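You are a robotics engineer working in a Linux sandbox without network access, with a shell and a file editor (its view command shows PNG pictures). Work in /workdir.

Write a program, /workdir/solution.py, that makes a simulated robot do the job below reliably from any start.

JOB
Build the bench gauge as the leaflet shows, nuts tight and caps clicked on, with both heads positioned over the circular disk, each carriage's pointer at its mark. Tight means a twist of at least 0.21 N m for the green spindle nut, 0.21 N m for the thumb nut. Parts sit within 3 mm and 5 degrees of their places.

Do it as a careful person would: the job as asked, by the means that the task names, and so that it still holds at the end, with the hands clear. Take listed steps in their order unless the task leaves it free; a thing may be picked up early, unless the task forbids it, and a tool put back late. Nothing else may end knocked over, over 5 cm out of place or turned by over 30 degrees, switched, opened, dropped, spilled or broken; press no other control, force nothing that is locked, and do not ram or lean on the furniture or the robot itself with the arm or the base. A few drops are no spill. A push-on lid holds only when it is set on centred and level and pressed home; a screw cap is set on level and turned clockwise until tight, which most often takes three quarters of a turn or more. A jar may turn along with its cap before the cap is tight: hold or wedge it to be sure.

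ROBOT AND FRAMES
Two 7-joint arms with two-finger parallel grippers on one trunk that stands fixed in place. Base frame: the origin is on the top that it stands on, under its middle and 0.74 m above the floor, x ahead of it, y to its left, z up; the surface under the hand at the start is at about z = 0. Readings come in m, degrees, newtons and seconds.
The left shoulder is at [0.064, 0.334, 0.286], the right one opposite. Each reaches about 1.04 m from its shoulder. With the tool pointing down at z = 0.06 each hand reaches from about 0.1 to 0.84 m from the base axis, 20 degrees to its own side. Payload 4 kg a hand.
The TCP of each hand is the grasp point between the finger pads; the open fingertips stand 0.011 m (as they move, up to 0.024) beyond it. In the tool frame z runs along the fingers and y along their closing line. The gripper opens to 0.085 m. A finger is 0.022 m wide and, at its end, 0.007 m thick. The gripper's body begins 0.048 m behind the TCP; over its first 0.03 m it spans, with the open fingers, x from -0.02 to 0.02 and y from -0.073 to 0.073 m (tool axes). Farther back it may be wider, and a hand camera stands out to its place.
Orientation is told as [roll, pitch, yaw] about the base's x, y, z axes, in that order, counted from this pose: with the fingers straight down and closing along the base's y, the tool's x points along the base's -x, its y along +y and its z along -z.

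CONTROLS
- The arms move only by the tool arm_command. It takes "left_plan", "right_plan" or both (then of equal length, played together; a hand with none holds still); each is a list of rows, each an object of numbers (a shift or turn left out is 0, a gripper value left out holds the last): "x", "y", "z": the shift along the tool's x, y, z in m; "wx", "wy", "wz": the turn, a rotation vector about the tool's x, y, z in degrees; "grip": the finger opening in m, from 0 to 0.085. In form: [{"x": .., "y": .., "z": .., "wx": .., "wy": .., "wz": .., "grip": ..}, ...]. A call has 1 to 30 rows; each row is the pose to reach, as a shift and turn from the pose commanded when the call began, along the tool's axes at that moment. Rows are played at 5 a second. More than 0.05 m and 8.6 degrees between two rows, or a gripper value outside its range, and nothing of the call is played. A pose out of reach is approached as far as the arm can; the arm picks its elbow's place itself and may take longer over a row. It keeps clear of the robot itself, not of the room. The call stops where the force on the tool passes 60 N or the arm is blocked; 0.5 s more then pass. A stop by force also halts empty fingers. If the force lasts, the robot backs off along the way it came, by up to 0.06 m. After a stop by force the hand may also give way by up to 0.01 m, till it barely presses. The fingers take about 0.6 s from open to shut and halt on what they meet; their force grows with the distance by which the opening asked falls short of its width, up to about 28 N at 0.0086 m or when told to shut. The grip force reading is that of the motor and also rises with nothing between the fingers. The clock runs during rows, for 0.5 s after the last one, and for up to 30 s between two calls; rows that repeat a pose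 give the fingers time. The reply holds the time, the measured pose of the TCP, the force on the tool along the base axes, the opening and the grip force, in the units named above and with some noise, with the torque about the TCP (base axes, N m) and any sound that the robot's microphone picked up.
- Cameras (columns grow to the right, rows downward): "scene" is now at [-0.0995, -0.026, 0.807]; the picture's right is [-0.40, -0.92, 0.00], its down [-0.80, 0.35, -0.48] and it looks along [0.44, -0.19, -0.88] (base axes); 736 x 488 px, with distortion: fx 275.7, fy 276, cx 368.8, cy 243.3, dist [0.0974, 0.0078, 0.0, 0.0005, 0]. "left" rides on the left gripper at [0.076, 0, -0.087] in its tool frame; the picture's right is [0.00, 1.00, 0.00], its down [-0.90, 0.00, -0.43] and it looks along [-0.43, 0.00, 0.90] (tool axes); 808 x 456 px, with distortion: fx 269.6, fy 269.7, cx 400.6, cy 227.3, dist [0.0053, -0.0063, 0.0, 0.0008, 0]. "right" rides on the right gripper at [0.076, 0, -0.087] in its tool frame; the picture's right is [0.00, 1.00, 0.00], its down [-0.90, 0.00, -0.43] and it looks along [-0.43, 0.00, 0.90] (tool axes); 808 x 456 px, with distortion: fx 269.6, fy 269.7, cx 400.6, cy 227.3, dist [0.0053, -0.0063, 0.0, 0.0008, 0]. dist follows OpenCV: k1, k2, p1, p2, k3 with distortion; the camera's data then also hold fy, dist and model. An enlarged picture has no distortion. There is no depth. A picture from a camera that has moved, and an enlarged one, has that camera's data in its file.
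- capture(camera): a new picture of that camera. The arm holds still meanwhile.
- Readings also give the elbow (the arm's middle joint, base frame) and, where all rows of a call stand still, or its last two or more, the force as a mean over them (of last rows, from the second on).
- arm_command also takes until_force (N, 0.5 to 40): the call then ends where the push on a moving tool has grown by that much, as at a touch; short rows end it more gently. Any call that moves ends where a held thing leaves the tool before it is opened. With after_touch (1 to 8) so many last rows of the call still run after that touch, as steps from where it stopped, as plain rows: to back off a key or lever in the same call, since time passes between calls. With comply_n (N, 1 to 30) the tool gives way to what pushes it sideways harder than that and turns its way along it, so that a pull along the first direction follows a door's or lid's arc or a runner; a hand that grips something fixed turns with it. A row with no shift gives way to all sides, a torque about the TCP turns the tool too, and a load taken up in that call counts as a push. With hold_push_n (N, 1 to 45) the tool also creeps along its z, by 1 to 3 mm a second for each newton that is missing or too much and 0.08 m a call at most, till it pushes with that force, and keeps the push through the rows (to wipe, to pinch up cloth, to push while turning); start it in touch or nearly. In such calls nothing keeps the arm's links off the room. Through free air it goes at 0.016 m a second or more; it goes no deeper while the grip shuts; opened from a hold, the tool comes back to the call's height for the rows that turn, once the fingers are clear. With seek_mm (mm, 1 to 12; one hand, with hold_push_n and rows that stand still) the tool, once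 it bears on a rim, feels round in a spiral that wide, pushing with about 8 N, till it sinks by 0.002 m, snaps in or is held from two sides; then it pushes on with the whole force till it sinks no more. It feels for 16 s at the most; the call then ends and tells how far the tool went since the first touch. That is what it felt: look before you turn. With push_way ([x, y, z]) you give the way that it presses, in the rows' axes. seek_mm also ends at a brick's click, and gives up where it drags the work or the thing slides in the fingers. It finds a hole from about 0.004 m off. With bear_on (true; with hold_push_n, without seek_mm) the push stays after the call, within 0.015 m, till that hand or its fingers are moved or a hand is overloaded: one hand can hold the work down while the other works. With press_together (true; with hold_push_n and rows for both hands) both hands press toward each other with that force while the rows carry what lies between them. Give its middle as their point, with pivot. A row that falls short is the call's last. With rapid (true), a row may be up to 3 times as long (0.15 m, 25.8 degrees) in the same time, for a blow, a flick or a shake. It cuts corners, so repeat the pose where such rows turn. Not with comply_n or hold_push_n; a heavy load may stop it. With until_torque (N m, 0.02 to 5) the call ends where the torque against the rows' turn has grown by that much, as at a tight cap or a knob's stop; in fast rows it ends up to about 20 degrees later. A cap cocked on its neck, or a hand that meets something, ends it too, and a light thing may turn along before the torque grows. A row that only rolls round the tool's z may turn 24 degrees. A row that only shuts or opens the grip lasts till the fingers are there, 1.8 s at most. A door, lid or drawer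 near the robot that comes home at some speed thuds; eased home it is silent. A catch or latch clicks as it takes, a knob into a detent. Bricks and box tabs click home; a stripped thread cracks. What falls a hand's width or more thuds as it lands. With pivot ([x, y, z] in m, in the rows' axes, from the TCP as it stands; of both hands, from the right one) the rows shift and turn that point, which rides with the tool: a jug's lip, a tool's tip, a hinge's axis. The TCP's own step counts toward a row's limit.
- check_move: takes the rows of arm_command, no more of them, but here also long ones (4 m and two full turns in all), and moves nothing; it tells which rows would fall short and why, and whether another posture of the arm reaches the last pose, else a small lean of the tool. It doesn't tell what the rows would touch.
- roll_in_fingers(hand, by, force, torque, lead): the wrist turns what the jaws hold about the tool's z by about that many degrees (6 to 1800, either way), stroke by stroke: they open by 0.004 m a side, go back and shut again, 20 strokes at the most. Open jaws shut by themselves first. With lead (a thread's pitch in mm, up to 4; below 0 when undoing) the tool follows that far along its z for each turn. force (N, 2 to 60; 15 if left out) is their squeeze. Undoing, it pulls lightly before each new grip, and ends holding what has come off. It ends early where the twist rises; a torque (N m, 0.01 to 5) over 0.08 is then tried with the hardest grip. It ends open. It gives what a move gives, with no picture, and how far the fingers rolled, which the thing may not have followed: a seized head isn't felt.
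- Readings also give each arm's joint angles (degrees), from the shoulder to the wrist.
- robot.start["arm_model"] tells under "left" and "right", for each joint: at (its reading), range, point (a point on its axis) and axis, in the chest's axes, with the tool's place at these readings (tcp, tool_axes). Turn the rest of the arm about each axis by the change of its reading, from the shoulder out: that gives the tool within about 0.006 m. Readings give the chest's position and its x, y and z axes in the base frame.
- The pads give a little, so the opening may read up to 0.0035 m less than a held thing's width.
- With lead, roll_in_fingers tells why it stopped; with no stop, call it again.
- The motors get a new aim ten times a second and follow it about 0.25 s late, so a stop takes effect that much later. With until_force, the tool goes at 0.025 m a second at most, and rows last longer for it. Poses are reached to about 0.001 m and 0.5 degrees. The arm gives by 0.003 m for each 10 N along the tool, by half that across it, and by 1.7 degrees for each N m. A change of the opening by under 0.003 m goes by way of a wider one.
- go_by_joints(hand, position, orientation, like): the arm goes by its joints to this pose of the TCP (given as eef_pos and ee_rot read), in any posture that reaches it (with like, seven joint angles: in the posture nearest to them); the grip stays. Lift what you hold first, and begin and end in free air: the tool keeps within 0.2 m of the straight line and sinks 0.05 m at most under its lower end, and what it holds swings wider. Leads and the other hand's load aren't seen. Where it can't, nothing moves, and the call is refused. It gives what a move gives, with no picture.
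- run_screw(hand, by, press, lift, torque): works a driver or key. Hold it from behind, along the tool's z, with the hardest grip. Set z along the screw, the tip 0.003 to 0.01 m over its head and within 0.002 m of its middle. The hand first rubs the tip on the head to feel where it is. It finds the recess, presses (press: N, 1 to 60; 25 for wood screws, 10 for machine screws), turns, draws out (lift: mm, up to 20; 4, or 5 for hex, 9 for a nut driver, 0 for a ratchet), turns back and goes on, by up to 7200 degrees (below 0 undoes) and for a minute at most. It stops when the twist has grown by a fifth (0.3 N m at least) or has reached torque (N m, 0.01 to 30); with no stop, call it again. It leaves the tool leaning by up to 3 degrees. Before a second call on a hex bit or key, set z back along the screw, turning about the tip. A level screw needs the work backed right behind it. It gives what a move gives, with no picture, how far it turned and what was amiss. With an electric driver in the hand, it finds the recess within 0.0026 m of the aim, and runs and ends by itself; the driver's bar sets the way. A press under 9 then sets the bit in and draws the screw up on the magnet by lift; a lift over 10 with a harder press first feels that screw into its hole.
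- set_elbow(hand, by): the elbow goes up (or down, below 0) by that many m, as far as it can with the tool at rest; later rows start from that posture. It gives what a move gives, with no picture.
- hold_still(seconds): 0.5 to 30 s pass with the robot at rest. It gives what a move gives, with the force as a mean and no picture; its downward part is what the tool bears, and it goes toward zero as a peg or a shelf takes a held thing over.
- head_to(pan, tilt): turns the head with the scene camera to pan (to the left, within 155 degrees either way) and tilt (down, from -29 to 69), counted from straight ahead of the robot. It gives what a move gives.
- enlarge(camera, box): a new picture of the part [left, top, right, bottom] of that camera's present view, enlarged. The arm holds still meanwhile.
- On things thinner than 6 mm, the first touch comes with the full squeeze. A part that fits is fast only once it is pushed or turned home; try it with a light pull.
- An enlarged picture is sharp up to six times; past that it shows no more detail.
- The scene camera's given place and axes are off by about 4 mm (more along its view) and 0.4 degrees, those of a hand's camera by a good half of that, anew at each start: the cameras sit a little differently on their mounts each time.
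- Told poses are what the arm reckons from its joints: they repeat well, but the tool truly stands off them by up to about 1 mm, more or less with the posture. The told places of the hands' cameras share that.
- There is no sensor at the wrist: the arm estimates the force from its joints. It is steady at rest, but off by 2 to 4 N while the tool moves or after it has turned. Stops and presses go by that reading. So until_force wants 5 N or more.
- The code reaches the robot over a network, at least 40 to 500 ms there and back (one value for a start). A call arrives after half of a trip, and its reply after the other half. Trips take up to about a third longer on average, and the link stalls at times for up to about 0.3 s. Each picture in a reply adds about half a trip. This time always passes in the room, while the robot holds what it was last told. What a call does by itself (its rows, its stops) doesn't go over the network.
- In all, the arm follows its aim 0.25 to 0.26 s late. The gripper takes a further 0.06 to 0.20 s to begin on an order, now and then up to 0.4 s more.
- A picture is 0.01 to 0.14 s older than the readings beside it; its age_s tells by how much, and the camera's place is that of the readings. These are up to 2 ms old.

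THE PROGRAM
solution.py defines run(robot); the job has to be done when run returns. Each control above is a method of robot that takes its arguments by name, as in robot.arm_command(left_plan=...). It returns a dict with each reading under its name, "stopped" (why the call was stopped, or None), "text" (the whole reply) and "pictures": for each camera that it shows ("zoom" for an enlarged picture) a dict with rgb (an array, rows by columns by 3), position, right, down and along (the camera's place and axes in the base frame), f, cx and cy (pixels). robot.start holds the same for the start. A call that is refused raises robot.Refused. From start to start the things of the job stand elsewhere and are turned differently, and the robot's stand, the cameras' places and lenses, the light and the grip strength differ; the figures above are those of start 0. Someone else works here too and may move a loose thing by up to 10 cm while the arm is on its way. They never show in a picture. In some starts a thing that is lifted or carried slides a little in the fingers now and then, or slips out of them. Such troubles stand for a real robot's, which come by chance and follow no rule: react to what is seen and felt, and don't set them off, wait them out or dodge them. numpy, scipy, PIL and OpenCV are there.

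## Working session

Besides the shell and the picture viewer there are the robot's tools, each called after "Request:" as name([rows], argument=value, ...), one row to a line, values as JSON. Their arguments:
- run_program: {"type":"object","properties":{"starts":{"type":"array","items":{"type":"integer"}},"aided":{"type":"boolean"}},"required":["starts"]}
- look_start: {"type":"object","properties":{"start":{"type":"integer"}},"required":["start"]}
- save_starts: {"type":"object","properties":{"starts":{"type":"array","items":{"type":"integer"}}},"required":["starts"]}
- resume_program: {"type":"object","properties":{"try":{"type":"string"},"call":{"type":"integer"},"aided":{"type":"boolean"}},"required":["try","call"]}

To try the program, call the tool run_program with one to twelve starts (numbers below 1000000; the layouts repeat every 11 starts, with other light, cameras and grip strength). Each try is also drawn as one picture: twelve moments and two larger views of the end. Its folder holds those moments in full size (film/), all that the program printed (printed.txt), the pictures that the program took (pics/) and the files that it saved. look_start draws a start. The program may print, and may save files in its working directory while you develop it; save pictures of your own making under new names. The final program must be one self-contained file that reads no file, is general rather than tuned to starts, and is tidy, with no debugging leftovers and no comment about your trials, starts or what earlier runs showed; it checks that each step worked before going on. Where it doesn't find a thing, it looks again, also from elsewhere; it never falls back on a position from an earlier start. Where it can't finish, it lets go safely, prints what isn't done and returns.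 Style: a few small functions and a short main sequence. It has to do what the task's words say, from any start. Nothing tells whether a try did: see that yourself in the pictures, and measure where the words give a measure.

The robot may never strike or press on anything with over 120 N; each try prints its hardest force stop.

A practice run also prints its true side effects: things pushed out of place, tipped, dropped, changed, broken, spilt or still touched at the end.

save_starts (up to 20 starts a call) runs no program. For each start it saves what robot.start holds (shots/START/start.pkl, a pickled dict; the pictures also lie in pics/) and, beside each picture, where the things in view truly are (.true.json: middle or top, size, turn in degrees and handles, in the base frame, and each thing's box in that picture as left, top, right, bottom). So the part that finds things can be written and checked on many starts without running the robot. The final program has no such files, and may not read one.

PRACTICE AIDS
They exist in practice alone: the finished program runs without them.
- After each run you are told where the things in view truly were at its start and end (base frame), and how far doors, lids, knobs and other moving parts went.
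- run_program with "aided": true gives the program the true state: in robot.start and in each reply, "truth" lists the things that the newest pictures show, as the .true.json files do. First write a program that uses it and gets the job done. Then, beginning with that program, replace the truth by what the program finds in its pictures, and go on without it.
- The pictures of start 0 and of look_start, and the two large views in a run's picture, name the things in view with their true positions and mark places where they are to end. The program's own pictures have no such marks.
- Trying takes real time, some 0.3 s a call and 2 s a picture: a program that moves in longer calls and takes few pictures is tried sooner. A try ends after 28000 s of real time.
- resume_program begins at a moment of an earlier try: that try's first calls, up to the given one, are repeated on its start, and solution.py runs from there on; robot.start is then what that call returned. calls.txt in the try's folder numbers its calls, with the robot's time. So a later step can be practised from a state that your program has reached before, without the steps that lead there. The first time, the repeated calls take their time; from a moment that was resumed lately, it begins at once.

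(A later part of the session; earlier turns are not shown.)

Request:
run_program(starts=[0,1,2,3,4,5,6,7])

```text
start 0: the program ran to its end; ended at 222 s after 87 calls; force stops 0; side effects: none; picture: runs/032_start0/film.png
truly, at the start (base frame, m): brass spacer ring middle [0.482, -0.213, 0.005], turned 149.0 degrees; small turntable middle [0.433, -0.516, 0.014], turned -126.0 degrees; disk rest middle [0.25, -0.442, 0.009], turned 99.0 degrees; disk rest middle [0.502, -0.308, 0.009], turned -5.0 degrees; disk rest middle [0.276, -0.391, 0.009], turned 25.0 degrees; small circular disk middle [0.389, 0.133, 0.01], turned 87.0 degrees; clamp collar middle [0.482, -0.028, 0.005], turned -81.0 degrees; small arm head middle [0.228, 0.144, 0.055], turned -18.0 degrees; head bracket middle [0.253, -0.649, 0.006], turned 51.0 degrees; small sensor head middle [0.212, 0.248, 0.049], turned 138.0 degrees; green spindle nut middle [0.463, -0.134, 0.008], turned -65.0 degrees; thumb nut middle [0.286, 0.134, 0.008], turned 56.0 degrees; lamp cap middle [0.454, -0.286, 0.011], turned -76.0 degrees; thumb nut middle [0.453, 0.233, 0.008], turned -12.0 degrees; filter cap middle [0.446, -0.082, 0.011], turned -32.0 degrees; red carriage middle [0.248, -0.305, 0.148], slid to 0.0 (shut 0.0, open 0.105)
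truly, at the end (base frame, m): brass spacer ring middle [0.482, -0.213, 0.005], turned 149.0 degrees; small turntable middle [0.433, -0.516, 0.014], turned -126.0 degrees; disk rest middle [0.25, -0.442, 0.009], turned 99.0 degrees; disk rest middle [0.502, -0.308, 0.009], turned -5.0 degrees; disk rest middle [0.276, -0.391, 0.009], turned 25.0 degrees; small circular disk middle [0.389, 0.133, 0.01], turned 87.0 degrees; clamp collar middle [0.482, -0.028, 0.005], turned -81.0 degrees; head bracket middle [0.14, -0.439, 0.006], turned 89.0 degrees; small arm head middle [0.228, 0.144, 0.055], turned -18.0 degrees; head bracket middle [0.253, -0.649, 0.006], turned 51.0 degrees; small sensor head middle [0.212, 0.248, 0.049], turned 138.0 degrees; green spindle nut middle [0.463, -0.134, 0.008], turned -65.0 degrees; thumb nut middle [0.286, 0.134, 0.008], turned 56.0 degrees; lamp cap middle [0.454, -0.286, 0.011], turned -76.0 degrees; thumb nut middle [0.453, 0.233, 0.008], turned -12.0 degrees; filter cap middle [0.446, -0.082, 0.011], turned -32.0 degrees
truly, parts that move: red carriage slides from 0 (shut) to 105 (open) mm: 0 at the start, 0 to 0 on the way, 0 at the end; blue carriage slides from 0 (shut) to 105 (open) mm: 0 at the start, 0 to 0 on the way, 0 at the end
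case lamp cap
no place lamp cap
case head bracket
no place head bracket
The gauge is built.

start 1: the program ran to its end; ended at 634 s after 276 calls; force stops 0; side effects: none; picture: runs/032_start1/film.png
truly, at the start (base frame, m): brass spacer ring middle [0.252, -0.538, 0.005], turned 79.0 degrees; small turntable middle [0.367, -0.652, 0.014], turned -7.0 degrees; disk rest middle [0.33, -0.547, 0.009], turned 55.0 degrees; disk rest middle [0.441, -0.52, 0.009], turned 148.0 degrees; disk rest middle [0.202, -0.684, 0.009], turned -38.0 degrees; small circular disk middle [0.389, 0.11, 0.01], turned 23.0 degrees; clamp collar middle [0.307, -0.459, 0.005], turned 112.0 degrees; head bracket middle [0.416, -0.462, 0.006], turned -78.0 degrees; small arm head middle [0.124, 0.09, 0.055], turned -159.0 degrees; small sensor head middle [0.247, 0.256, 0.019], turned 54.0 degrees; green spindle nut middle [0.461, -0.192, 0.008], turned -40.0 degrees; thumb nut middle [0.258, 0.039, 0.008], turned 44.0 degrees; lamp cap middle [0.472, -0.388, 0.011], turned -108.0 degrees; thumb nut middle [0.327, 0.239, 0.008], turned 67.0 degrees; filter cap middle [0.483, -0.074, 0.011], turned -83.0 degrees; blue carriage middle [0.248, -0.085, 0.148], slid to 0.0 (shut 0.0, open 0.105)
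truly, at the end (base frame, m): brass spacer ring middle [0.252, -0.538, 0.005], turned 79.0 degrees; small turntable middle [0.367, -0.652, 0.014], turned -7.0 degrees; disk rest middle [0.33, -0.547, 0.009], turned 55.0 degrees; disk rest middle [0.441, -0.52, 0.009], turned 148.0 degrees; disk rest middle [0.202, -0.684, 0.009], turned -38.0 degrees; small circular disk middle [0.389, 0.11, 0.01], turned 23.0 degrees; clamp collar middle [0.307, -0.459, 0.005], turned 112.0 degrees; head bracket middle [0.416, -0.462, 0.006], turned -78.0 degrees; small arm head middle [0.124, 0.09, 0.055], turned -159.0 degrees; head bracket middle [0.171, -0.531, 0.006], turned 1.0 degrees; small sensor head middle [0.26, -0.74, 0.049], turned -76.0 degrees; green spindle nut middle [0.461, -0.192, 0.008], turned -40.0 degrees; thumb nut middle [0.258, 0.039, 0.008], turned 44.0 degrees; lamp cap middle [0.472, -0.388, 0.011], turned -108.0 degrees; thumb nut middle [0.327, 0.239, 0.008], turned 67.0 degrees; filter cap middle [0.483, -0.074, 0.011], turned -83.0 degrees
truly, parts that move: blue carriage slides from 0 (shut) to 105 (open) mm: 0 at the start, 0 to 0 on the way, 0 at the end; red carriage slides from 0 (shut) to 105 (open) mm: 0 at the start, 0 to 0 on the way, 0 at the end
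case disk rest
no place disk rest
case sensor head
righted True sensor head [265.3 156.3   9.4] yaw -111.1 tilt 78.6 s 0.59 47 1572
The gauge is built.

start 2: the program ran to its end; ended at 379 s after 130 calls; force stops 0; side effects: none; picture: runs/032_start2/film.png
truly, at the start (base frame, m): brass spacer ring middle [0.486, -0.348, 0.005], turned 130.0 degrees; small turntable middle [0.41, -0.57, 0.014], turned 90.0 degrees; disk rest middle [0.31, -0.532, 0.009], turned 146.0 degrees; disk rest middle [0.152, -0.256, 0.009], turned 136.0 degrees; small circular disk middle [0.405, 0.017, 0.01], turned 67.0 degrees; clamp collar middle [0.46, -0.256, 0.005], turned -114.0 degrees; head bracket middle [0.118, -0.606, 0.006], turned 20.0 degrees; small arm head middle [0.103, 0.069, 0.055], turned 170.0 degrees; head bracket middle [0.352, -0.753, 0.006], turned -9.0 degrees; small sensor head middle [0.175, 0.169, 0.049], turned -20.0 degrees; green spindle nut middle [0.483, -0.189, 0.008], turned 63.0 degrees; thumb nut middle [0.281, 0.001, 0.008], turned 14.0 degrees; lamp cap middle [0.461, -0.428, 0.011], turned 62.0 degrees; thumb nut middle [0.371, 0.143, 0.008], turned -101.0 degrees; filter cap middle [0.417, -0.179, 0.011], turned -95.0 degrees; red carriage middle [0.248, -0.405, 0.148], slid to 0.0 (shut 0.0, open 0.105)
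truly, at the end (base frame, m): brass spacer ring middle [0.486, -0.348, 0.005], turned 130.0 degrees; small turntable middle [0.41, -0.57, 0.014], turned 90.0 degrees; disk rest middle [0.31, -0.532, 0.009], turned 146.0 degrees; disk rest middle [0.152, -0.256, 0.009], turned 136.0 degrees; small circular disk middle [0.405, 0.017, 0.01], turned 67.0 degrees; clamp collar middle [0.46, -0.256, 0.005], turned -114.0 degrees; head bracket middle [0.118, -0.606, 0.006], turned 20.0 degrees; small arm head middle [0.272, 0.084, 0.015], turned 30.0 degrees; head bracket middle [0.352, -0.753, 0.006], turned -9.0 degrees; small sensor head middle [0.175, 0.169, 0.049], turned -20.0 degrees; green spindle nut middle [0.483, -0.189, 0.008], turned 63.0 degrees; thumb nut middle [0.281, 0.001, 0.008], turned 14.0 degrees; lamp cap middle [0.461, -0.428, 0.011], turned 62.0 degrees; thumb nut middle [0.371, 0.143, 0.008], turned -101.0 degrees; filter cap middle [0.417, -0.179, 0.011], turned -95.0 degrees; red carriage middle [0.248, -0.405, 0.148], slid to 0.0 (shut 0.0, open 0.105)
truly, parts that move: red carriage slides from 0 (shut) to 105 (open) mm: 0 at the start, 0 to 0 on the way, 0 at the end; blue carriage slides from 0 (shut) to 105 (open) mm: 0 at the start, 0 to 0 on the way, 0 at the end
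case filter cap
no place filter cap
case arm head
EXC

start 3: the program ran to its end; ended at 304 s after 115 calls; force stops 0; side effects: none; picture: runs/032_start3/film.png
truly, at the start (base frame, m): brass spacer ring middle [0.43, -0.449, 0.005], turned 11.0 degrees; small turntable middle [0.332, -0.614, 0.014], turned 13.0 degrees; disk rest middle [0.161, -0.638, 0.009], turned 100.0 degrees; disk rest middle [0.174, -0.68, 0.009], turned -133.0 degrees; disk rest middle [0.46, -0.156, 0.009], turned 162.0 degrees; small circular disk middle [0.431, 0.069, 0.01], turned -174.0 degrees; clamp collar middle [0.442, -0.536, 0.005], turned 69.0 degrees; head bracket middle [0.138, -0.385, 0.006], turned -180.0 degrees; small arm head middle [0.204, -0.003, 0.055], turned 152.0 degrees; head bracket middle [0.191, -0.533, 0.006], turned -17.0 degrees; small sensor head middle [0.146, 0.121, 0.06], turned 139.0 degrees; green spindle nut middle [0.495, -0.23, 0.008], turned -10.0 degrees; thumb nut middle [0.271, 0.087, 0.008], turned -129.0 degrees; lamp cap middle [0.463, -0.357, 0.011], turned 161.0 degrees; thumb nut middle [0.296, 0.23, 0.008], turned -141.0 degrees; filter cap middle [0.479, -0.057, 0.011], turned -169.0 degrees
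truly, at the end (base frame, m): brass spacer ring middle [0.43, -0.449, 0.005], turned 11.0 degrees; small turntable middle [0.332, -0.614, 0.014], turned 13.0 degrees; disk rest middle [0.161, -0.638, 0.009], turned 100.0 degrees; disk rest middle [0.174, -0.68, 0.009], turned -133.0 degrees; disk rest middle [0.46, -0.156, 0.009], turned 162.0 degrees; small circular disk middle [0.431, 0.069, 0.01], turned -174.0 degrees; clamp collar middle [0.442, -0.536, 0.005], turned 69.0 degrees; head bracket middle [0.138, -0.385, 0.006], turned -180.0 degrees; small arm head middle [0.204, -0.003, 0.055], turned 152.0 degrees; head bracket middle [0.191, -0.533, 0.006], turned -17.0 degrees; small sensor head middle [0.146, 0.121, 0.06], turned 139.0 degrees; green spindle nut middle [0.495, -0.23, 0.008], turned -10.0 degrees; thumb nut middle [0.271, 0.087, 0.008], turned -129.0 degrees; lamp cap middle [0.463, -0.357, 0.011], turned 161.0 degrees; thumb nut middle [0.296, 0.23, 0.008], turned -141.0 degrees; filter cap middle [0.479, -0.057, 0.011], turned -169.0 degrees
case arm head
no place arm head
case filter cap
no place filter cap
The gauge is built.

start 4: the program ran to its end; ended at 269 s after 106 calls; force stops 0; side effects: none; picture: runs/032_start4/film.png
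truly, at the start (base frame, m): brass spacer ring middle [0.475, -0.363, 0.005], turned 89.0 degrees; small turntable middle [0.404, -0.488, 0.014], turned 23.0 degrees; disk rest middle [0.329, -0.601, 0.009], turned -158.0 degrees; disk rest middle [0.242, -0.51, 0.009], turned -74.0 degrees; small circular disk middle [0.421, 0.135, 0.01], turned 151.0 degrees; clamp collar middle [0.417, 0.0, 0.005], turned 1.0 degrees; head bracket middle [0.072, -0.166, 0.006], turned 60.0 degrees; small arm head middle [0.2, 0.004, 0.055], turned 176.0 degrees; head bracket middle [0.423, -0.679, 0.006], turned 119.0 degrees; small sensor head middle [0.124, 0.162, 0.049], turned 14.0 degrees; green spindle nut middle [0.499, -0.179, 0.008], turned 113.0 degrees; thumb nut middle [0.302, 0.008, 0.008], turned -81.0 degrees; lamp cap middle [0.449, -0.242, 0.011], turned 45.0 degrees; thumb nut middle [0.293, 0.122, 0.008], turned 126.0 degrees; filter cap middle [0.46, -0.126, 0.011], turned 46.0 degrees; red carriage middle [0.248, -0.355, 0.148], slid to 0.0 (shut 0.0, open 0.105)
truly, at the end (base frame, m): brass spacer ring middle [0.475, -0.363, 0.005], turned 89.0 degrees; small turntable middle [0.404, -0.488, 0.014], turned 23.0 degrees; disk rest middle [0.329, -0.601, 0.009], turned -158.0 degrees; disk rest middle [0.242, -0.51, 0.009], turned -74.0 degrees; disk rest middle [0.125, -0.564, 0.009], turned 86.0 degrees; small circular disk middle [0.421, 0.135, 0.01], turned 151.0 degrees; clamp collar middle [0.417, 0.0, 0.005], turned 1.0 degrees; head bracket middle [0.072, -0.166, 0.006], turned 60.0 degrees; small arm head middle [0.2, 0.004, 0.055], turned 176.0 degrees; head bracket middle [0.423, -0.679, 0.006], turned 119.0 degrees; small sensor head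 middle [0.124, 0.162, 0.049], turned 14.0 degrees; green spindle nut middle [0.499, -0.179, 0.008], turned 113.0 degrees; thumb nut middle [0.302, 0.008, 0.008], turned -81.0 degrees; lamp cap middle [0.449, -0.242, 0.011], turned 45.0 degrees; thumb nut middle [0.293, 0.122, 0.008], turned 126.0 degrees; filter cap middle [0.46, -0.126, 0.011], turned 46.0 degrees
truly, parts that move: red carriage slides from 0 (shut) to 105 (open) mm: 0 at the start, 0 to 0 on the way, 0 at the end; blue carriage slides from 0 (shut) to 105 (open) mm: 0 at the start, 0 to 0 on the way, 0 at the end
case filter cap
no place filter cap
case arm head
no place arm head
The gauge is built.

start 5: the program ran to its end; ended at 283 s after 103 calls; force stops 0; side effects: none; picture: runs/032_start5/film.png
truly, at the start (base frame, m): brass spacer ring middle [0.439, -0.339, 0.005], turned -160.0 degrees; small turntable middle [0.409, -0.494, 0.014], turned -95.0 degrees; disk rest middle [0.166, -0.483, 0.009], turned -113.0 degrees; disk rest middle [0.344, -0.598, 0.009], turned -152.0 degrees; disk rest middle [0.083, -0.247, 0.009], turned -9.0 degrees; small circular disk middle [0.413, 0.12, 0.01], turned 84.0 degrees; clamp collar middle [0.433, -0.024, 0.005], turned 26.0 degrees; head bracket middle [0.114, -0.111, 0.006], turned -105.0 degrees; small arm head middle [0.225, 0.014, 0.055], turned -162.0 degrees; head bracket middle [0.225, -0.636, 0.006], turned 179.0 degrees; small sensor head middle [0.123, 0.112, 0.049], turned 30.0 degrees; green spindle nut middle [0.492, -0.212, 0.008], turned -7.0 degrees; thumb nut middle [0.314, 0.015, 0.008], turned -5.0 degrees; lamp cap middle [0.46, -0.272, 0.011], turned 155.0 degrees; thumb nut middle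 [0.3, 0.153, 0.008], turned 50.0 degrees; filter cap middle [0.482, -0.151, 0.011], turned 93.0 degrees
truly, at the end (base frame, m): brass spacer ring middle [0.439, -0.339, 0.005], turned -160.0 degrees; small turntable middle [0.409, -0.494, 0.014], turned -95.0 degrees; disk rest middle [0.166, -0.483, 0.009], turned -113.0 degrees; disk rest middle [0.344, -0.598, 0.009], turned -152.0 degrees; disk rest middle [0.083, -0.247, 0.009], turned -9.0 degrees; small circular disk middle [0.413, 0.12, 0.01], turned 84.0 degrees; clamp collar middle [0.433, -0.024, 0.005], turned 26.0 degrees; head bracket middle [0.114, -0.111, 0.006], turned -105.0 degrees; small arm head middle [0.225, 0.014, 0.055], turned -162.0 degrees; head bracket middle [0.225, -0.636, 0.006], turned 179.0 degrees; small sensor head middle [0.123, 0.112, 0.049], turned 30.0 degrees; green spindle nut middle [0.492, -0.212, 0.008], turned -7.0 degrees; thumb nut middle [0.314, 0.015, 0.008], turned -5.0 degrees; lamp cap middle [0.46, -0.272, 0.011], turned 155.0 degrees; thumb nut middle [0.3, 0.153, 0.008], turned 50.0 degrees; filter cap middle [0.482, -0.151, 0.011], turned 93.0 degrees
case head bracket
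no place head bracket
case lamp cap
no place lamp cap
The gauge is built.

start 6: the program ran to its end; ended at 335 s after 135 calls; force stops 0; side effects: none; picture: runs/032_start6/film.png
truly, at the start (base frame, m): brass spacer ring middle [0.481, -0.347, 0.005], turned 4.0 degrees; small turntable middle [0.37, -0.581, 0.014], turned 51.0 degrees; disk rest middle [0.274, -0.707, 0.009], turned 174.0 degrees; disk rest middle [0.096, -0.241, 0.009], turned -19.0 degrees; small circular disk middle [0.442, 0.019, 0.01], turned 86.0 degrees; clamp collar middle [0.498, -0.458, 0.005], turned -98.0 degrees; head bracket middle [0.23, -0.518, 0.006], turned -178.0 degrees; small arm head middle [0.223, 0.079, 0.067], turned 177.0 degrees; head bracket middle [0.098, -0.142, 0.006], turned -27.0 degrees; small sensor head middle [0.188, 0.219, 0.049], turned -126.0 degrees; green spindle nut middle [0.467, -0.161, 0.008], turned 137.0 degrees; thumb nut middle [0.265, 0.021, 0.008], turned -104.0 degrees; lamp cap middle [0.48, -0.239, 0.011], turned -27.0 degrees; thumb nut middle [0.329, 0.183, 0.008], turned 111.0 degrees; filter cap middle [0.465, -0.09, 0.011], turned 97.0 degrees; red carriage middle [0.248, -0.355, 0.148], slid to 0.0 (shut 0.0, open 0.105)
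truly, at the end (base frame, m): brass spacer ring middle [0.481, -0.347, 0.005], turned 4.0 degrees; small turntable middle [0.37, -0.581, 0.014], turned 51.0 degrees; disk rest middle [0.131, -0.365, 0.009], turned -131.0 degrees; disk rest middle [0.274, -0.707, 0.009], turned 174.0 degrees; disk rest middle [0.096, -0.241, 0.009], turned -19.0 degrees; small circular disk middle [0.442, 0.019, 0.01], turned 86.0 degrees; clamp collar middle [0.498, -0.458, 0.005], turned -98.0 degrees; head bracket middle [0.375, -0.432, 0.006], turned -87.0 degrees; small arm head middle [0.223, 0.079, 0.067], turned 177.0 degrees; head bracket middle [0.098, -0.142, 0.006], turned -27.0 degrees; small sensor head middle [0.188, 0.219, 0.049], turned -126.0 degrees; green spindle nut middle [0.467, -0.161, 0.008], turned 137.0 degrees; thumb nut middle [0.265, 0.021, 0.008], turned -104.0 degrees; lamp cap middle [0.48, -0.239, 0.011], turned -27.0 degrees; thumb nut middle [0.329, 0.183, 0.008], turned 111.0 degrees; filter cap middle [0.465, -0.09, 0.011], turned 97.0 degrees
truly, parts that move: red carriage slides from 0 (shut) to 105 (open) mm: 0 at the start, 0 to 0 on the way, 0 at the end; blue carriage slides from 0 (shut) to 105 (open) mm: 0 at the start, 0 to 0 on the way, 0 at the end
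case lamp cap
no place lamp cap
case head bracket
EXC

start 7: the program ran to its end; ended at 272 s after 104 calls; force stops 0; side effects: none; picture: runs/032_start7/film.png
truly, at the start (base frame, m): brass spacer ring middle [0.476, -0.328, 0.005], turned 91.0 degrees; small turntable middle [0.395, -0.594, 0.014], turned 42.0 degrees; disk rest middle [0.302, -0.478, 0.009], turned -96.0 degrees; disk rest middle [0.149, -0.649, 0.009], turned 18.0 degrees; disk rest middle [0.263, -0.476, 0.009], turned 13.0 degrees; small circular disk middle [0.382, 0.075, 0.01], turned -55.0 degrees; clamp collar middle [0.439, -0.473, 0.005], turned -10.0 degrees; head bracket middle [0.004, -0.22, 0.006], turned -85.0 degrees; small arm head middle [0.113, 0.133, 0.055], turned 67.0 degrees; head bracket middle [0.186, -0.564, 0.006], turned -86.0 degrees; small sensor head middle [0.104, 0.191, 0.049], turned -7.0 degrees; green spindle nut middle [0.467, -0.149, 0.008], turned -46.0 degrees; thumb nut middle [0.25, 0.024, 0.008], turned -139.0 degrees; lamp cap middle [0.447, -0.414, 0.011], turned 64.0 degrees; thumb nut middle [0.234, 0.19, 0.008], turned -159.0 degrees; filter cap middle [0.435, -0.089, 0.011], turned 150.0 degrees
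truly, at the end (base frame, m): brass spacer ring middle [0.476, -0.328, 0.005], turned 91.0 degrees; small turntable middle [0.395, -0.594, 0.014], turned 42.0 degrees; disk rest middle [0.302, -0.478, 0.009], turned -96.0 degrees; disk rest middle [0.149, -0.649, 0.009], turned 18.0 degrees; disk rest middle [0.263, -0.476, 0.009], turned 13.0 degrees; small circular disk middle [0.382, 0.075, 0.01], turned -55.0 degrees; clamp collar middle [0.439, -0.473, 0.005], turned -10.0 degrees; head bracket middle [0.004, -0.22, 0.006], turned -85.0 degrees; small arm head middle [0.113, 0.133, 0.055], turned 67.0 degrees; head bracket middle [0.186, -0.564, 0.006], turned -86.0 degrees; small sensor head middle [0.104, 0.191, 0.049], turned -7.0 degrees; green spindle nut middle [0.467, -0.149, 0.008], turned -46.0 degrees; thumb nut middle [0.25, 0.024, 0.008], turned -139.0 degrees; lamp cap middle [0.447, -0.414, 0.011], turned 64.0 degrees; thumb nut middle [0.234, 0.19, 0.008], turned -159.0 degrees; filter cap middle [0.435, -0.089, 0.011], turned 150.0 degrees
case arm head
no place arm head
case filter cap
no place filter cap
The gauge is built.
```

```bash
cd /workdir; grep -n -A25 -i "EXC\|Traceback" runs/032_start2/log.txt | tail -50; echo ======; grep -n -A25 -i "EXC\|Traceback" runs/032_start6/log.txt | tail -50; wc -l dev/*.py
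```

```text
146:Traceback (most recent call last):
147-  File "solution.py", line 2109, in run
148-    for step in build(cell):
149-                ~~~~~^^^^^^
150-  File "solution.py", line 2198, in build
151-    if not against(cell, kind, tilt, walls): continue
152-           ~~~~~~~^^^^^^^^^^^^^^^^^^^^^^^^^
153-  File "solution.py", line 2181, in against
154-    try: shove(cell, thing)
155-         ~~~~~^^^^^^^^^^^^^
156-  File "solution.py", line 1820, in shove
157-    cell.lose(thing, thing.middle + shift)
158-    ~~~~~~~~~^^^^^^^^^^^^^^^^^^^^^^^^^^^^^
159-  File "solution.py", line 1107, in lose
160-    self.things.remove(thing)
161-    ~~~~~~~~~~~~~~~~~~^^^^^^^
162-ValueError: list.remove(x): x not in list
163:## EXC
164-130 r go_by  t 378.6 [ 289.5 -611.3  380.2] [-0.1, 0.2, 130.0] F [1.9, 0.4, -0.8] w 0.0 j3 2.2 j7 1.4 ex 0.0872 tz -0.2 
======
149:Traceback (most recent call last):
150-  File "solution.py", line 2109, in run
151-    for step in build(cell):
152-                ~~~~~^^^^^^
153-  File "solution.py", line 2207, in build
154-    load, site = fetch(cell, thing, free_sites(cell, thing, vec(0.4, -0.45, 0))[0])
155-                                    ~~~~~~~~~~~~~~~~~~~~~~~~~~~~~~~~~~~~~~~~~~~^^^
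156-IndexError: list index out of range
157:## EXC
158-134 r arm_c  t 329.6 [ 317.  -463.4  300.2] [0.0, 15.0, -150.0] F [-2.2, 2.1, -6.1] w 0.0851 j3 4.5 j7 78.2 ex 0.024 tz -0.22 
159-135 r go_by  t 334.5 [ 294.1 -610.8  380.2] [-0.1, 0.0, 129.9] F [-4.1, 4.4, -6.3] w 0.0851 j3 2.9 j7 0.8 ex 0.09 tz -0.16 
   187 dev/a_head.py
   151 dev/b_view.py
   166 dev/c_parts.py
   217 dev/d_arm.py
    37 dev/dbg.py
   148 dev/e_ways.py
   139 dev/f_find.py
   286 dev/g_cell.py
   551 dev/h_hand.py
   275 dev/i_job.py
    29 dev/t_body.py
    15 dev/t_cal.py
    25 dev/t_drop.py
    33 dev/t_nut.py
    31 dev/t_probe.py
    26 dev/t_res.py
     8 dev/t_survey.py
    37 dev/t_tumble.py
    58 dev/t_wall.py
  2419 total
```

```bash
cd /workdir; cat dev/t_wall.py; cat mk.sh; cat dev/dbg.py; cat dev/a_head.py
```

```text
def against(cell, kind, tilt, walls):
    global outlets
    thing = loose(cell, kind)
    foot = dict(kind.rests_on).get(tilt, 0)
    others = Room(cell.room([thing]).solids[1:])
    half = kind.width / 2
    for p, n in walls:
        sites = []
        for s in (90, -90):
            axes = turn(UP, bearing(n) + s) @ turn(Y, tilt)
            pose = Pose(at_height(p + (half + 0.045) * n - axes @ (kind.height / 2 * UP), foot + (0.003 if tilt else 0)), axes)
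            if min(others.distance(pose.of(kind.skin) - d * n).min() for d in (-0.02, 0, 0.02, 0.035)) > 0.006: sites.append(Site(pose, 0.002))
        taken = sites and take(cell, thing, plans(cell, thing, grip_rounds(cell, thing), sites))
        if taken: break
    else:
        print('no place', kind.name); return False
    set_aside(*taken)
    thing.pose = measure(cell, thing).pose
    d = (thing.pose.of(kind.height / 2 * UP) - p) @ n - half
    log('laid', show(thing), d)
    _o, outlets = outlets, lambda c, t: [-(d - 0.002) * n]
    try: shove(cell, thing)
    finally: outlets = _o
    return True


def build(cell):
    take_stock(cell)
    yield "spacer ring"
    g = cell.gauge; k = int(abs(g.at[1]) * 1e7 + abs(g.at[0]) * 1e7) % 6
    front = [(g.of(vec(.073, y, 0)), X) for y in (0, .05, -.05, .1, -.1, .15, -.15)]
    ends = [(g.of(vec(x, s * .19, 0)), s * Y) for x in (0.02, 0.05, 0.0) for s in (-1, 1)]
    rack = [(r.pose.at + 0.026 * X + y * Y, X) for r in cell.all(RACK) for y in (0, 0.03, -0.03)]
    cases = [(LAMP_CAP, 90, front + ends), (REST, 90, ends + front), (ARM_HEAD, 85, rack + ends + front), (BRACKET, 0, front + ends + rack),
             (SENSOR_HEAD, 78.3, ends + rack + front), (FILTER_CAP, 90, rack + front)]
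    for kind, tilt, walls in (cases[k], cases[(k + 3) % 6]):
        print('case', kind.name)
        try:
            if not against(cell, kind, tilt, walls): continue
        except Mishap as m:
            print('against:', m); continue
        rest = cell.all(kind)
        for t in rest: t.fitted = True
        for _ in range(4):
            load = None
            try:
                thing = loose(cell, kind); log('AT WALL', show(thing), round(Room(cell.room([thing]).solids[1:]).distance(thing.pose.of(kind.skin)).min() / MM, 1))
                load, site = fetch(cell, thing, free_sites(cell, thing, vec(0.4, -0.45, 0))[0])
                print('righted', put_down(load, site), show(thing), N[0], round(time.time() - T0))
                break
            except Mishap as m:
                print(m)
                if load: get_rid_of(load)
            except Failed as m:
                print(m); break
        if time.time() - T0 > 1200: break
#!/bin/bash
# mk.sh [extra files]: build solution.py
cd /workdir; cat dev/[a-k]_*.py "$@" > solution.py; python -m pyflakes solution.py 2>/dev/null | head; python -m py_compile solution.py && wc -l solution.py


import pickle, time, traceback
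np.set_printoptions(precision=4, suppress=True, linewidth=200)
N=[0]; T0=time.time()
_look=Arm.look
def look(self,point,span):
    v=_look(self,point,span); N[0]+=1
    pickle.dump((v.picture,self.fix,self.bias,[(s.pose.at,s.pose.axes,s.half,s.round) for s in v.hand],point,(self.pose.at,self.pose.axes),self.reply.get('truth')),open(f'v{N[0]:03d}.pkl','wb'))
    return v
Arm.look=look
LOG=open('log.txt','w')
def log(*a): print(*a,file=LOG,flush=True)
_call=Arm.call
NC=[0]
def call(self,control,**a):
    NC[0]+=1
    try: r=_call(self,control,**a)
    except Exception as e:
        log(NC[0],self.side,control,'REFUSED',e); raise
    s=self.side
    if control=='hold_still' and a['seconds']==0.5: pass
    elif control=='enlarge': log(NC[0],s[0],'look',N[0]+1)
    elif control=='check_move': log(NC[0],s[0],'check',r['text'][:200])
    else:
        extra=[l for l in r['text'].split('\n') if not l.startswith(('t:','left_','right_','chest','head pan')) and 'joints allow' not in l and not l.startswith(('hardest','stops so'))]
        log(NC[0],s[0],control[:5],{k:v for k,v in a.items() if k in('until_force','hold_push_n','seek_mm','by')} or '','t',r['t'],np.round(self.pose.at*1000,1),r[s+'_ee_rot'],'F',r[s+'_wrist_force'],'w',r[s+'_grip_width'],'j3',r[s+'_joint angles'][2],'j7',r[s+'_joint angles'][6],'ex',r[s+'_elbow'][0],'tz',r[s+'_ft_torque'][2],[l.replace('; the commanded pose is now the measured one','').replace(' changed by as much as was asked; the commanded pose now lies on the row\'s line, as far along as the tool got','') for l in extra] or '')
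    return r
Arm.call=call
_print=print
def print(*a,**k):
    _print(*a,**k)
    if 'file' not in k: log('##',*a)
def show(t): return f'{t.kind.name} {np.round(t.pose.at*1000,1)} yaw {bearing(t.pose.axes[:,0]):.1f} tilt {t.pose.tilt:.1f} s {t.score:.2f}'
_ls=least_squares
def least_squares(f,x,**k):
    r=_ls(f,x,**k); log('calib',r.x*1000,np.round(r.fun[:-7],1)); return r
"""Builds the bench gauge of the leaflet with two arms and their hand cameras."""
import re
from dataclasses import dataclass, field
from functools import lru_cache
from itertools import islice, product, takewhile, tee

import cv2
import numpy as np
from scipy.ndimage import map_coordinates
from scipy.optimize import least_squares, minimize
from scipy.spatial.transform import Rotation

MM = 0.001
X, Y, UP = np.eye(3)
DOWN = np.diag([-1.0, 1.0, -1.0])       # tool axes with the fingers straight down
OPEN = 0.085


class Mishap(Exception):
    """Something went wrong that another try may put right."""


class Failed(Exception):
    """A step that could not be done."""


# ---------------------------------------------------------------- geometry

def vec(*values):
    return np.array(values, float)


def length(v):
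    return float(np.linalg.norm(v))


def unit(v):
    return v / length(v)


def turn(axis, degrees):
    return Rotation.from_rotvec(np.radians(degrees) * np.asarray(axis, float)).as_matrix()


def swing_between(a, b):
    """The rotation vector, in degrees and in a's axes, that takes axes a to axes b."""
    return Rotation.from_matrix(a.T @ b).as_rotvec(degrees=True)


def angle_between(a, b):
    return float(np.degrees(np.arccos(np.clip(unit(a) @ unit(b), -1, 1))))


def heading(degrees):
    return vec(np.cos(np.radians(degrees)), np.sin(np.radians(degrees)), 0)


def bearing(v):
    return float(np.degrees(np.arctan2(v[1], v[0])))


def wrap(angle, period=360.0):
    return (angle + period / 2) % period - period / 2


def apart(a, b):
    """Distance in plan view."""
    return float(np.hypot(a[0] - b[0], a[1] - b[1]))


def at_height(p, z):
    return vec(p[0], p[1], z)


@dataclass(eq=False)
class Pose:
    at: np.ndarray
    axes: np.ndarray = field(default_factory=lambda: np.eye(3))

    def __matmul__(self, other):
        return Pose(self.of(other.at), self.axes @ other.axes)

    def __add__(self, shift):
        return Pose(self.at + shift, self.axes)

    def of(self, points):
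        return points @ self.axes.T + self.at

    def inverse(self):
        return Pose(-self.at @ self.axes, self.axes.T)

    def spun(self, degrees):
        return Pose(self.at, self.axes @ turn(UP, degrees))

    def backed(self, distance):
        return self + -distance * self.axes[:, 2]

    @property
    def tilt(self):
        return angle_between(self.axes[:, 2], UP)

    @property
    def lying(self):
        return 30 < self.tilt < 150


def between(poses, step, swing):
    """Poses that lead from the first through the others, at most step and swing apart."""
    dense = []
    for a, b in zip(poses, poses[1:]):
        spin = swing_between(a.axes, b.axes)
        n = max(1, int(np.ceil(max(length(b.at - a.at) / step, length(spin) / swing))))
        dense += [Pose(a.at + (b.at - a.at) * k / n, a.axes @ turn(spin, k / n)) for k in range(1, n + 1)]
    return dense


@dataclass(eq=False)
class Solid:
    """A box, or a drum round its z axis."""
    pose: Pose
    half: np.ndarray
    round: bool = False
    chamfers: tuple = (0.0, 0.0)        # of a drum's lower and upper edge, in mm

    def skin(self, spacing):
        """Points all over its surface."""
        ticks = [np.linspace(-1, 1, int(np.ceil(2 * h / spacing)) + 1) for h in self.half]
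        points = np.array(list(product(*ticks)))
        points = points[np.abs(points).max(1) > 0.999]
        if self.round:
            flat = points[:, :2]
            flat *= (np.abs(flat).max(1) / np.maximum(np.linalg.norm(flat, axis=1), 1e-9))[:, None]
        return self.pose.of(points * self.half)


def block(x0, x1, y0, y1, z0, z1):
    """A box between bounds given in mm."""
    low, high = vec(x0, y0, z0) * MM, vec(x1, y1, z1) * MM
    return Solid(Pose((low + high) / 2), np.abs(high - low) / 2)


def drum(radius, z0, z1, x=0.0, y=0.0, chamfers=(0.0, 0.0)):
    """An upright cylinder, given in mm."""
    return Solid(Pose(vec(x, y, (z0 + z1) / 2) * MM), vec(radius, radius, (z1 - z0) / 2) * MM, True, chamfers)


def placed(solids, pose):
    return [Solid(pose @ s.pose, s.half, s.round) for s in solids]


class Room:
    """A set of solids to measure distances to."""

    def __init__(self, solids):
        self.solids = list(solids)
        self.centres = np.array([s.pose.at for s in self.solids])[:, None]
        self.axes = np.array([s.pose.axes for s in self.solids])
        self.halves = np.array([s.half for s in self.solids])[:, None]
        self.round = np.array([s.round for s in self.solids])

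    def __add__(self, solids):
        return Room(self.solids + solids)

    def distance(self, points):
        local = np.abs((points.reshape(-1, 3) - self.centres) @ self.axes)
        local[self.round, :, 0] = np.hypot(local[self.round, :, 0], local[self.round, :, 1])
        local[self.round, :, 1] = 0
        over = local - self.halves
        signed = np.sqrt((np.maximum(over, 0) ** 2).sum(-1)) + np.minimum(over.max(-1), 0)
        return signed.min(0).reshape(points.shape[:-1])

    def reach(self, starts, ends):
        """For each line from a start to its end, the share of it that runs free before it enters a solid."""
        origin = (starts - self.centres) @ self.axes
        way = (ends - starts) @ self.axes + 1e-12
        half = self.halves - 0.2 * MM
        near, far = (-np.sign(way) * half - origin) / way, (np.sign(way) * half - origin) / way
        o, w, radius = origin[self.round, :, :2], way[self.round, :, :2], half[self.round, :, 0]
        closest = -(o * w).sum(-1) / (w * w).sum(-1)
        chord = (radius ** 2 - ((o + closest[..., None] * w) ** 2).sum(-1)) / (w * w).sum(-1)
        chord = np.where(chord > 0, np.sqrt(np.abs(chord)), -1)
        near[self.round, :, :2], far[self.round, :, :2] = (closest - chord)[..., None], (closest + chord)[..., None]
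        enter, leave = near.max(-1), far.min(-1)
        return np.where((enter < leave) & (leave > 0), np.clip(enter, 0, 1), 1).min(0)

    def hides(self, points, eye):
        return self.reach(points + 0.002 * (eye - points), np.broadcast_to(eye, points.shape)) < 1
```

```bash
cd /workdir; cat dev/g_cell.py
```

```text
# ---------------------------------------------------------------- the work cell

SURVEY = {"right": [(0.42, -0.30), (0.40, -0.60), (0.17, -0.60), (0.11, -0.38), (0.08, -0.17)],
          "left": [(0.42, 0.06), (0.17, 0.10)]}


class Cell:
    """The two arms and all that is known about the bench."""

    def __init__(self, robot):
        self.arms = {side: Arm(robot, side) for side in ("right", "left")}
        self.gauge = None
        self.things = []
        self.grips = []                     # the grips that were tried for the part at hand
        self.last_seen = {}                 # for each kind, where one of it went missing
        self.chance = np.random.default_rng(0)

    def room(self, without=()):
        """All solids, less those of some things."""
        stand = placed(STAND + FLANGE.solids, self.gauge) if self.gauge else []
        return Room(SURROUNDINGS + stand + [s for thing in self.things if thing not in without for s in thing.solids])

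    def bare(self):
        """The solids of the bench and of the gauge as far as it is built."""
        return self.room([thing for thing in self.things if not thing.fitted])

    def all(self, kind):
        return [thing for thing in self.things if thing.kind is kind]

    def rise(self, arm):
        """Bring the hand to the travelling height; where no way is clear, feel the way up while righting it."""
        if arm.pose.at[2] > HIGH - 0.03:
            return
        steep = arm.aim.tilt < 155
        for way in islice(ascents(arm, arm.aim, arm.width, self.room(), (0, 0.5, 1) if steep else (0,)), 6):
            if not steep or arm.reaches(way[1:]):
                arm.follow([*way[1:], way[-1]], step=0.09, swing=16.0, rapid=True)
                break
        for share in (0.3, 0.6, 1):
            if arm.pose.at[2] < HIGH - 0.03:
                clear = righted(arm.aim.backed(0.02), share / 2) + 0.03 * UP
                arm.follow([clear, overhead(arm, righted(clear, share))], step=0.01, swing=4.0, until_force=15)
        if arm.pose.at[2] < HIGH - 0.03:
            raise Mishap(f"the {arm.side} arm cannot rise")

    def leap(self, arm, pose):
        """Rise and go by the joints; where the robot finds no way, by way of a place ahead of the shoulder."""
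        self.rise(arm)
        try:
            arm.jump(pose)
        except Mishap:
            arm.go([Pose(at_height(arm.chain.shoulder, 0.4) + 0.36 * unit(at_height(arm.aim.at - arm.chain.shoulder, 0)),
                         arm.aim.axes)])
            arm.jump(pose)

    def park(self, arm):
        if not arm.parked:
            outward = 50 * np.sign(arm.chain.shoulder[1])
            self.leap(arm, Pose(at_height(arm.chain.shoulder, 0.38) + 0.36 * heading(outward), tool(outward + 180)))
            arm.parked = True

    def travel(self, arm, way, opening):
        """Bring an empty hand down a way that begins at the travelling height."""
        for other in self.arms.values():
            if other is not arm:
                self.park(other)
        arm.parked = False
        goal, room = way[-1], self.room()
        near = length(goal.at - arm.aim.at) < 0.35 and length(swing_between(arm.aim.axes, goal.axes)) < 65
        near = near and abs(arm.reading("joint angles")[2]) < 20 and arm.spares_wall([goal], REAR + 0.05)
        if near and passable(arm, [arm.aim, goal], OPEN, room, 12 * MM):
            return arm.hurry([goal], opening)
        self.leap(arm, way[0])
        if not arm.reaches(way[1:]):
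            raise Mishap(f"the {arm.side} arm cannot come down there")
        arm.hurry(way[1:], opening)

    def view(self, point, back, span, arms=None, unlike=(), side=UP):
        """A picture of a point, from back above it, by the first of the arms that finds a place to see it from."""
        for arm in arms or sorted(self.arms.values(), key=lambda a: apart(a.chain.shoulder, point) + 0.25 * a.parked):
            ways = viewpoints(arm, point, back, self.bare(), unlike, side)
            for way in islice((way for way in ways if passable(arm, way, OPEN, self.room())), 3):
                try:
                    self.travel(arm, way, OPEN)
                    return arm.look(point, span)
                except Mishap as mishap:
                    print(mishap)
        return None

    def admit(self, found):
        """Take the best sightings as things, as far as any of their kinds are missing."""
        for thing in sorted(found, key=lambda t: -t.score):
            if len(self.all(thing.kind)) < thing.kind.count and not any(overlap(thing, known) for known in self.things):
                self.things.append(thing)

    def lose(self, thing, place):
        self.things.remove(thing)
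        self.last_seen[thing.kind] = place

    def missing(self, kinds):
        return [kind for kind in kinds if len(self.all(kind)) < kind.count]


def find_gauge(cell):
    """Place the gauge roughly by its two carriages."""
    found = []
    for point in (vec(0.27, -0.22, 0), vec(0.3, -0.5, 0), vec(0.3, 0.05, 0), vec(0.36, -0.25, 0), vec(0.18, -0.2, 0)):
        view = cell.view(point, 0.38, 0.45, [cell.arms["right"]])
        for kind in CARRIAGES.values() if view else ():
            found += sightings(kind, view, cell.bare(), point, 0.3)
        if {thing.kind for thing in found} == set(CARRIAGES.values()):
            cell.admit(found)
            blue, red = (cell.all(CARRIAGES[colour])[0] for colour in ("blue", "red"))
            blue.fitted = red.fitted = True
            rail = Pose((blue.pose.at + red.pose.at) / 2).spun(bearing(blue.pose.at - red.pose.at) - 90)
            cell.gauge = Pose(rail.of(-RAIL * X), rail.axes)
            return
    raise Failed("the gauge was not found")


def calibration_ways(arm, flange, room):
    """Poses all round the spindle, near and far, leaning toward the arm as far as its reach asks."""
    toward = bearing(flange - arm.chain.shoulder)
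    for yaw, back in ((90, 0.26), (90, 0.15), (180, 0.15), (180, 0.26), (270, 0.26), (270, 0.15)):
        for tip in (0, -10, 10, -20, 20, -30):
            pose = Pose(flange, turn(heading(toward + 90), tip) @ tool(toward + yaw)).backed(back)
            way = passable(arm, [pose], OPEN, room, 10 * MM) and ascent(arm, pose, OPEN, room)
            if way:
                yield way[::-1]
                break


def finger_sights(arm):
    """Corners of the open fingers, with the pixels at which the camera sees them."""
    edges = finger_edges()
    view = arm.look(arm.pose.of(edges[:, :3].mean(0)), 0.085)
    hand = Pose(view.origin, view.axes) @ CAMERA.inverse()
    guesses = (hand @ Pose(vec(*shift) * MM) for shift in product(range(-6, 7), range(-6, 7), range(-9, 10, 2)))
    guess = max(guesses, key=lambda pose: agreement(view, moved(edges, pose), 4.0))
    seen, score = refine([view], [edges], guess, np.diag([0.15 * MM] * 3 + [0.25] * 3), guess.of(edges[:, :3].mean(0)),
                         (2.6, 1.2, 1.2))
    corners = np.array(list(product(*zip(edges[:, :3].min(0), edges[:, :3].max(0)))))
    log('fingers', round(score, 2), hand.inverse().of(seen.at) / MM, swing_between(hand.axes, seen.axes))
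    return [(view, view.pixel(seen.of(corner)), hand.of(corner)) for corner in corners] if score > 0.6 else []


def calibrate(cell, arm):
    """Find the error of a camera's mount, and where its arm reckons the spindle, from the flange and the fingers."""
    flanges, fingers, pose, half = [], [], cell.gauge, 0.05
    room = Room(SURROUNDINGS + placed(STAND[2:], cell.gauge))
    for way in calibration_ways(arm, cell.gauge.of(FLANGE.middle), cell.room()):
        cell.travel(arm, way, OPEN)
        fingers = fingers or finger_sights(arm)
        view = arm.look(pose.of(FLANGE.middle), 0.07 + 2 * half)
        near = match(FLANGE, [pose], view, room, half)
        flange = fit(FLANGE, near.pose, [view], room + placed(STAND[:2], near.pose), np.vstack([SLIDES, 3 * RISE]))
        log('flange', show(flange))
        if flange.score > SURE:
            flanges.append((view, view.pixel(flange.middle)))
            pose, half = Pose(at_height(near.pose.at, 0), pose.axes), 0.012

    def misfit(x):
        sights = [(*sight, 0.2 * MM) for sight in fingers] + [(*sight, x[6:], 0.3 * MM) for sight in flanges]
        seen = [(View(view.picture, x[:6]).pixel(point) - pixel) * view.grain(point) / doubt
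                for view, pixel, point, doubt in sights]
        return np.r_[np.ravel(seen), x[:3] / (2.5 * MM), x[3:6] / 0.0045, (x[8] - FLANGE.height) / (0.7 * MM)]

    if len(flanges) < 4:
        raise Failed(f"the {arm.side} camera did not see the spindle often enough")
    result = least_squares(misfit, np.r_[np.zeros(6), pose.of(FLANGE.middle)], x_scale=MM, loss="soft_l1")
    arm.fix = result.x[:6]
    return at_height(result.x[6:], 0)


def survey(cell, side, eyes):
    """Look over one arm's part of the bench, from other places than before; returns what is seen."""
    found = []
    for place in SURVEY[side]:
        point = vec(*place, 0)
        view = cell.view(point, 0.32, 0.36, [cell.arms[side]], eyes.setdefault(place, []))
        if view:
            eyes[place].append(view.origin)
            for kind in cell.missing((*LOOSE, RACK)):
                found += sightings(kind, view, cell.room(cell.all(kind)), point, 0.27)
    return found


def take_stock(cell):
    """Find the gauge, calibrate both cameras on it, and find the parts."""
    find_gauge(cell)
    right, left = cell.arms["right"], cell.arms["left"]
    cell.gauge = Pose(calibrate(cell, right), cell.gauge.axes)
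    eyes = {}
    found = survey(cell, "right", eyes)
    left.bias = calibrate(cell, left) - cell.gauge.at
    left.aim = left.aim + -left.bias
    cell.admit(found + survey(cell, "left", eyes))
    for side in ("left", "right") * 2:
        if cell.missing(LOOSE):
            cell.admit(survey(cell, side, eyes))
    for thing in [thing for kind in HEADS for thing in cell.all(kind) if thing.score < 0.6]:
        thing.pose = best([thing, measure(cell, thing)]).pose


def look_again(cell):
    """Forget the small loose parts and look over the whole bench for them."""
    cell.things = [thing for thing in cell.things if thing.fitted or thing.kind in (RACK, *HEADS)]
    eyes = {}
    for _ in range(2):
        if cell.missing(LOOSE):
            cell.admit(survey(cell, "right", eyes) + survey(cell, "left", eyes))


def hunt(cell, kind):
    """Look for a missing thing: round the place where it was last, and then all over the bench."""
    if kind in cell.last_seen:
        above = at_height(cell.last_seen[kind], 0.5)
        place = above - cell.room().reach(above[None], above[None] - 0.6 * UP)[0] * 0.6 * UP
        eyes = []
        while len(eyes) < 3 and cell.missing([kind]):
            view = cell.view(place, 0.26, 0.28, unlike=eyes)
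            if view is None:
                break
            eyes.append(view.origin)
            cell.admit(sightings(kind, view, cell.room(cell.all(kind)), place, 0.2))
    eyes = {}
    for side in ("right", "left") * 2:
        if cell.missing([kind]):
            cell.admit(survey(cell, side, eyes))
    if all(thing.fitted for thing in cell.all(kind)):
        look_again(cell)
    if all(thing.fitted for thing in cell.all(kind)):
        raise Failed(f"the {kind.name} was not found")


def two_views(cell, thing, views):
    """Pictures of a thing from two sides; of a small one that lies, from its two ends."""
    kind, views = thing.kind, list(views)
    middle = thing.pose.of(kind.height / 2 * UP)
    ends = thing.pose.axes[:, 2] * (kind.sole is not None and thing.pose.lying)
    for side in (UP + ends, UP - ends)[len(views):]:
        view = cell.view(middle, 0.13 + kind.height / 2, 0.05 + max(kind.height, 2 * kind.radius),
                         unlike=[v.origin for v in views] or [middle + UP], side=side)
        views += [view] if view else []
    if not views:
        raise Mishap(f"there is no place to see the {kind.name} from")
    return views


def sunken(thing, room):
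    """Whether a small thing's lowest points would be inside what it rests on."""
    points = thing.pose.of(thing.kind.skin)
    return thing.kind.sole is not None and np.median(room.distance(points[points[:, 2] < thing.lowest + 1 * MM])) < -2.5 * MM


def located(thing, views, room):
    """A thing's whole pose, with its height and tilt, from pictures of it."""
    kind = thing.kind

    def free_fit(start):
        tilts = np.c_[np.zeros((2, 3)), start.pose.axes.T[:2] * 0.08 / max(kind.height, 2 * kind.radius)]
        return fit(kind, start.pose, views, room, np.vstack([SLIDES, RISE, tilts, SPIN][:3 + bool(kind.period)]))

    starts = [match(kind, [thing.pose + z * UP], views[0], room, 0.012) for z in (0, 0.006, 0.012, -0.006)]
    if kind.sole is not None and thing.pose.tilt > 30:
        groups = [standing(kind)] + [tipped(kind)[k:k + 4] for k in range(0, 37, 4)]
        others = [match_at(kind, group, view.pixel(thing.middle), thing.lowest, view, room, 2) for group in groups for view in views]
        starts += sorted(others, key=lambda other: -other.score)[:4]
    fits = list(map(free_fit, starts))
    found = right_way_up(best([other for other in fits if not sunken(other, room)] or fits), views, room)
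    for tilt, foot in ((0, 0.0), (180, kind.height)):
        if abs(found.pose.tilt - tilt) < 4 and found.pose.at[2] < foot + 4 * MM:
            level = Pose(at_height(found.middle, foot), turn(UP, bearing(found.pose.axes[:, 1]) - 90) @ turn(Y, tilt))
            return fit(kind, level, views, room, level_moves(kind, level))
    return found


def measure(cell, thing, views=()):
    """A thing as seen from two sides; from two more if it lies another way than was thought."""
    room = cell.room([thing])
    found = located(thing, two_views(cell, thing, views), room)
    if found.pose.lying and abs(found.pose.axes[:, 2] @ thing.pose.axes[:, 2]) < 0.8:
        return located(found, two_views(cell, found, ()), room)
    return found
```

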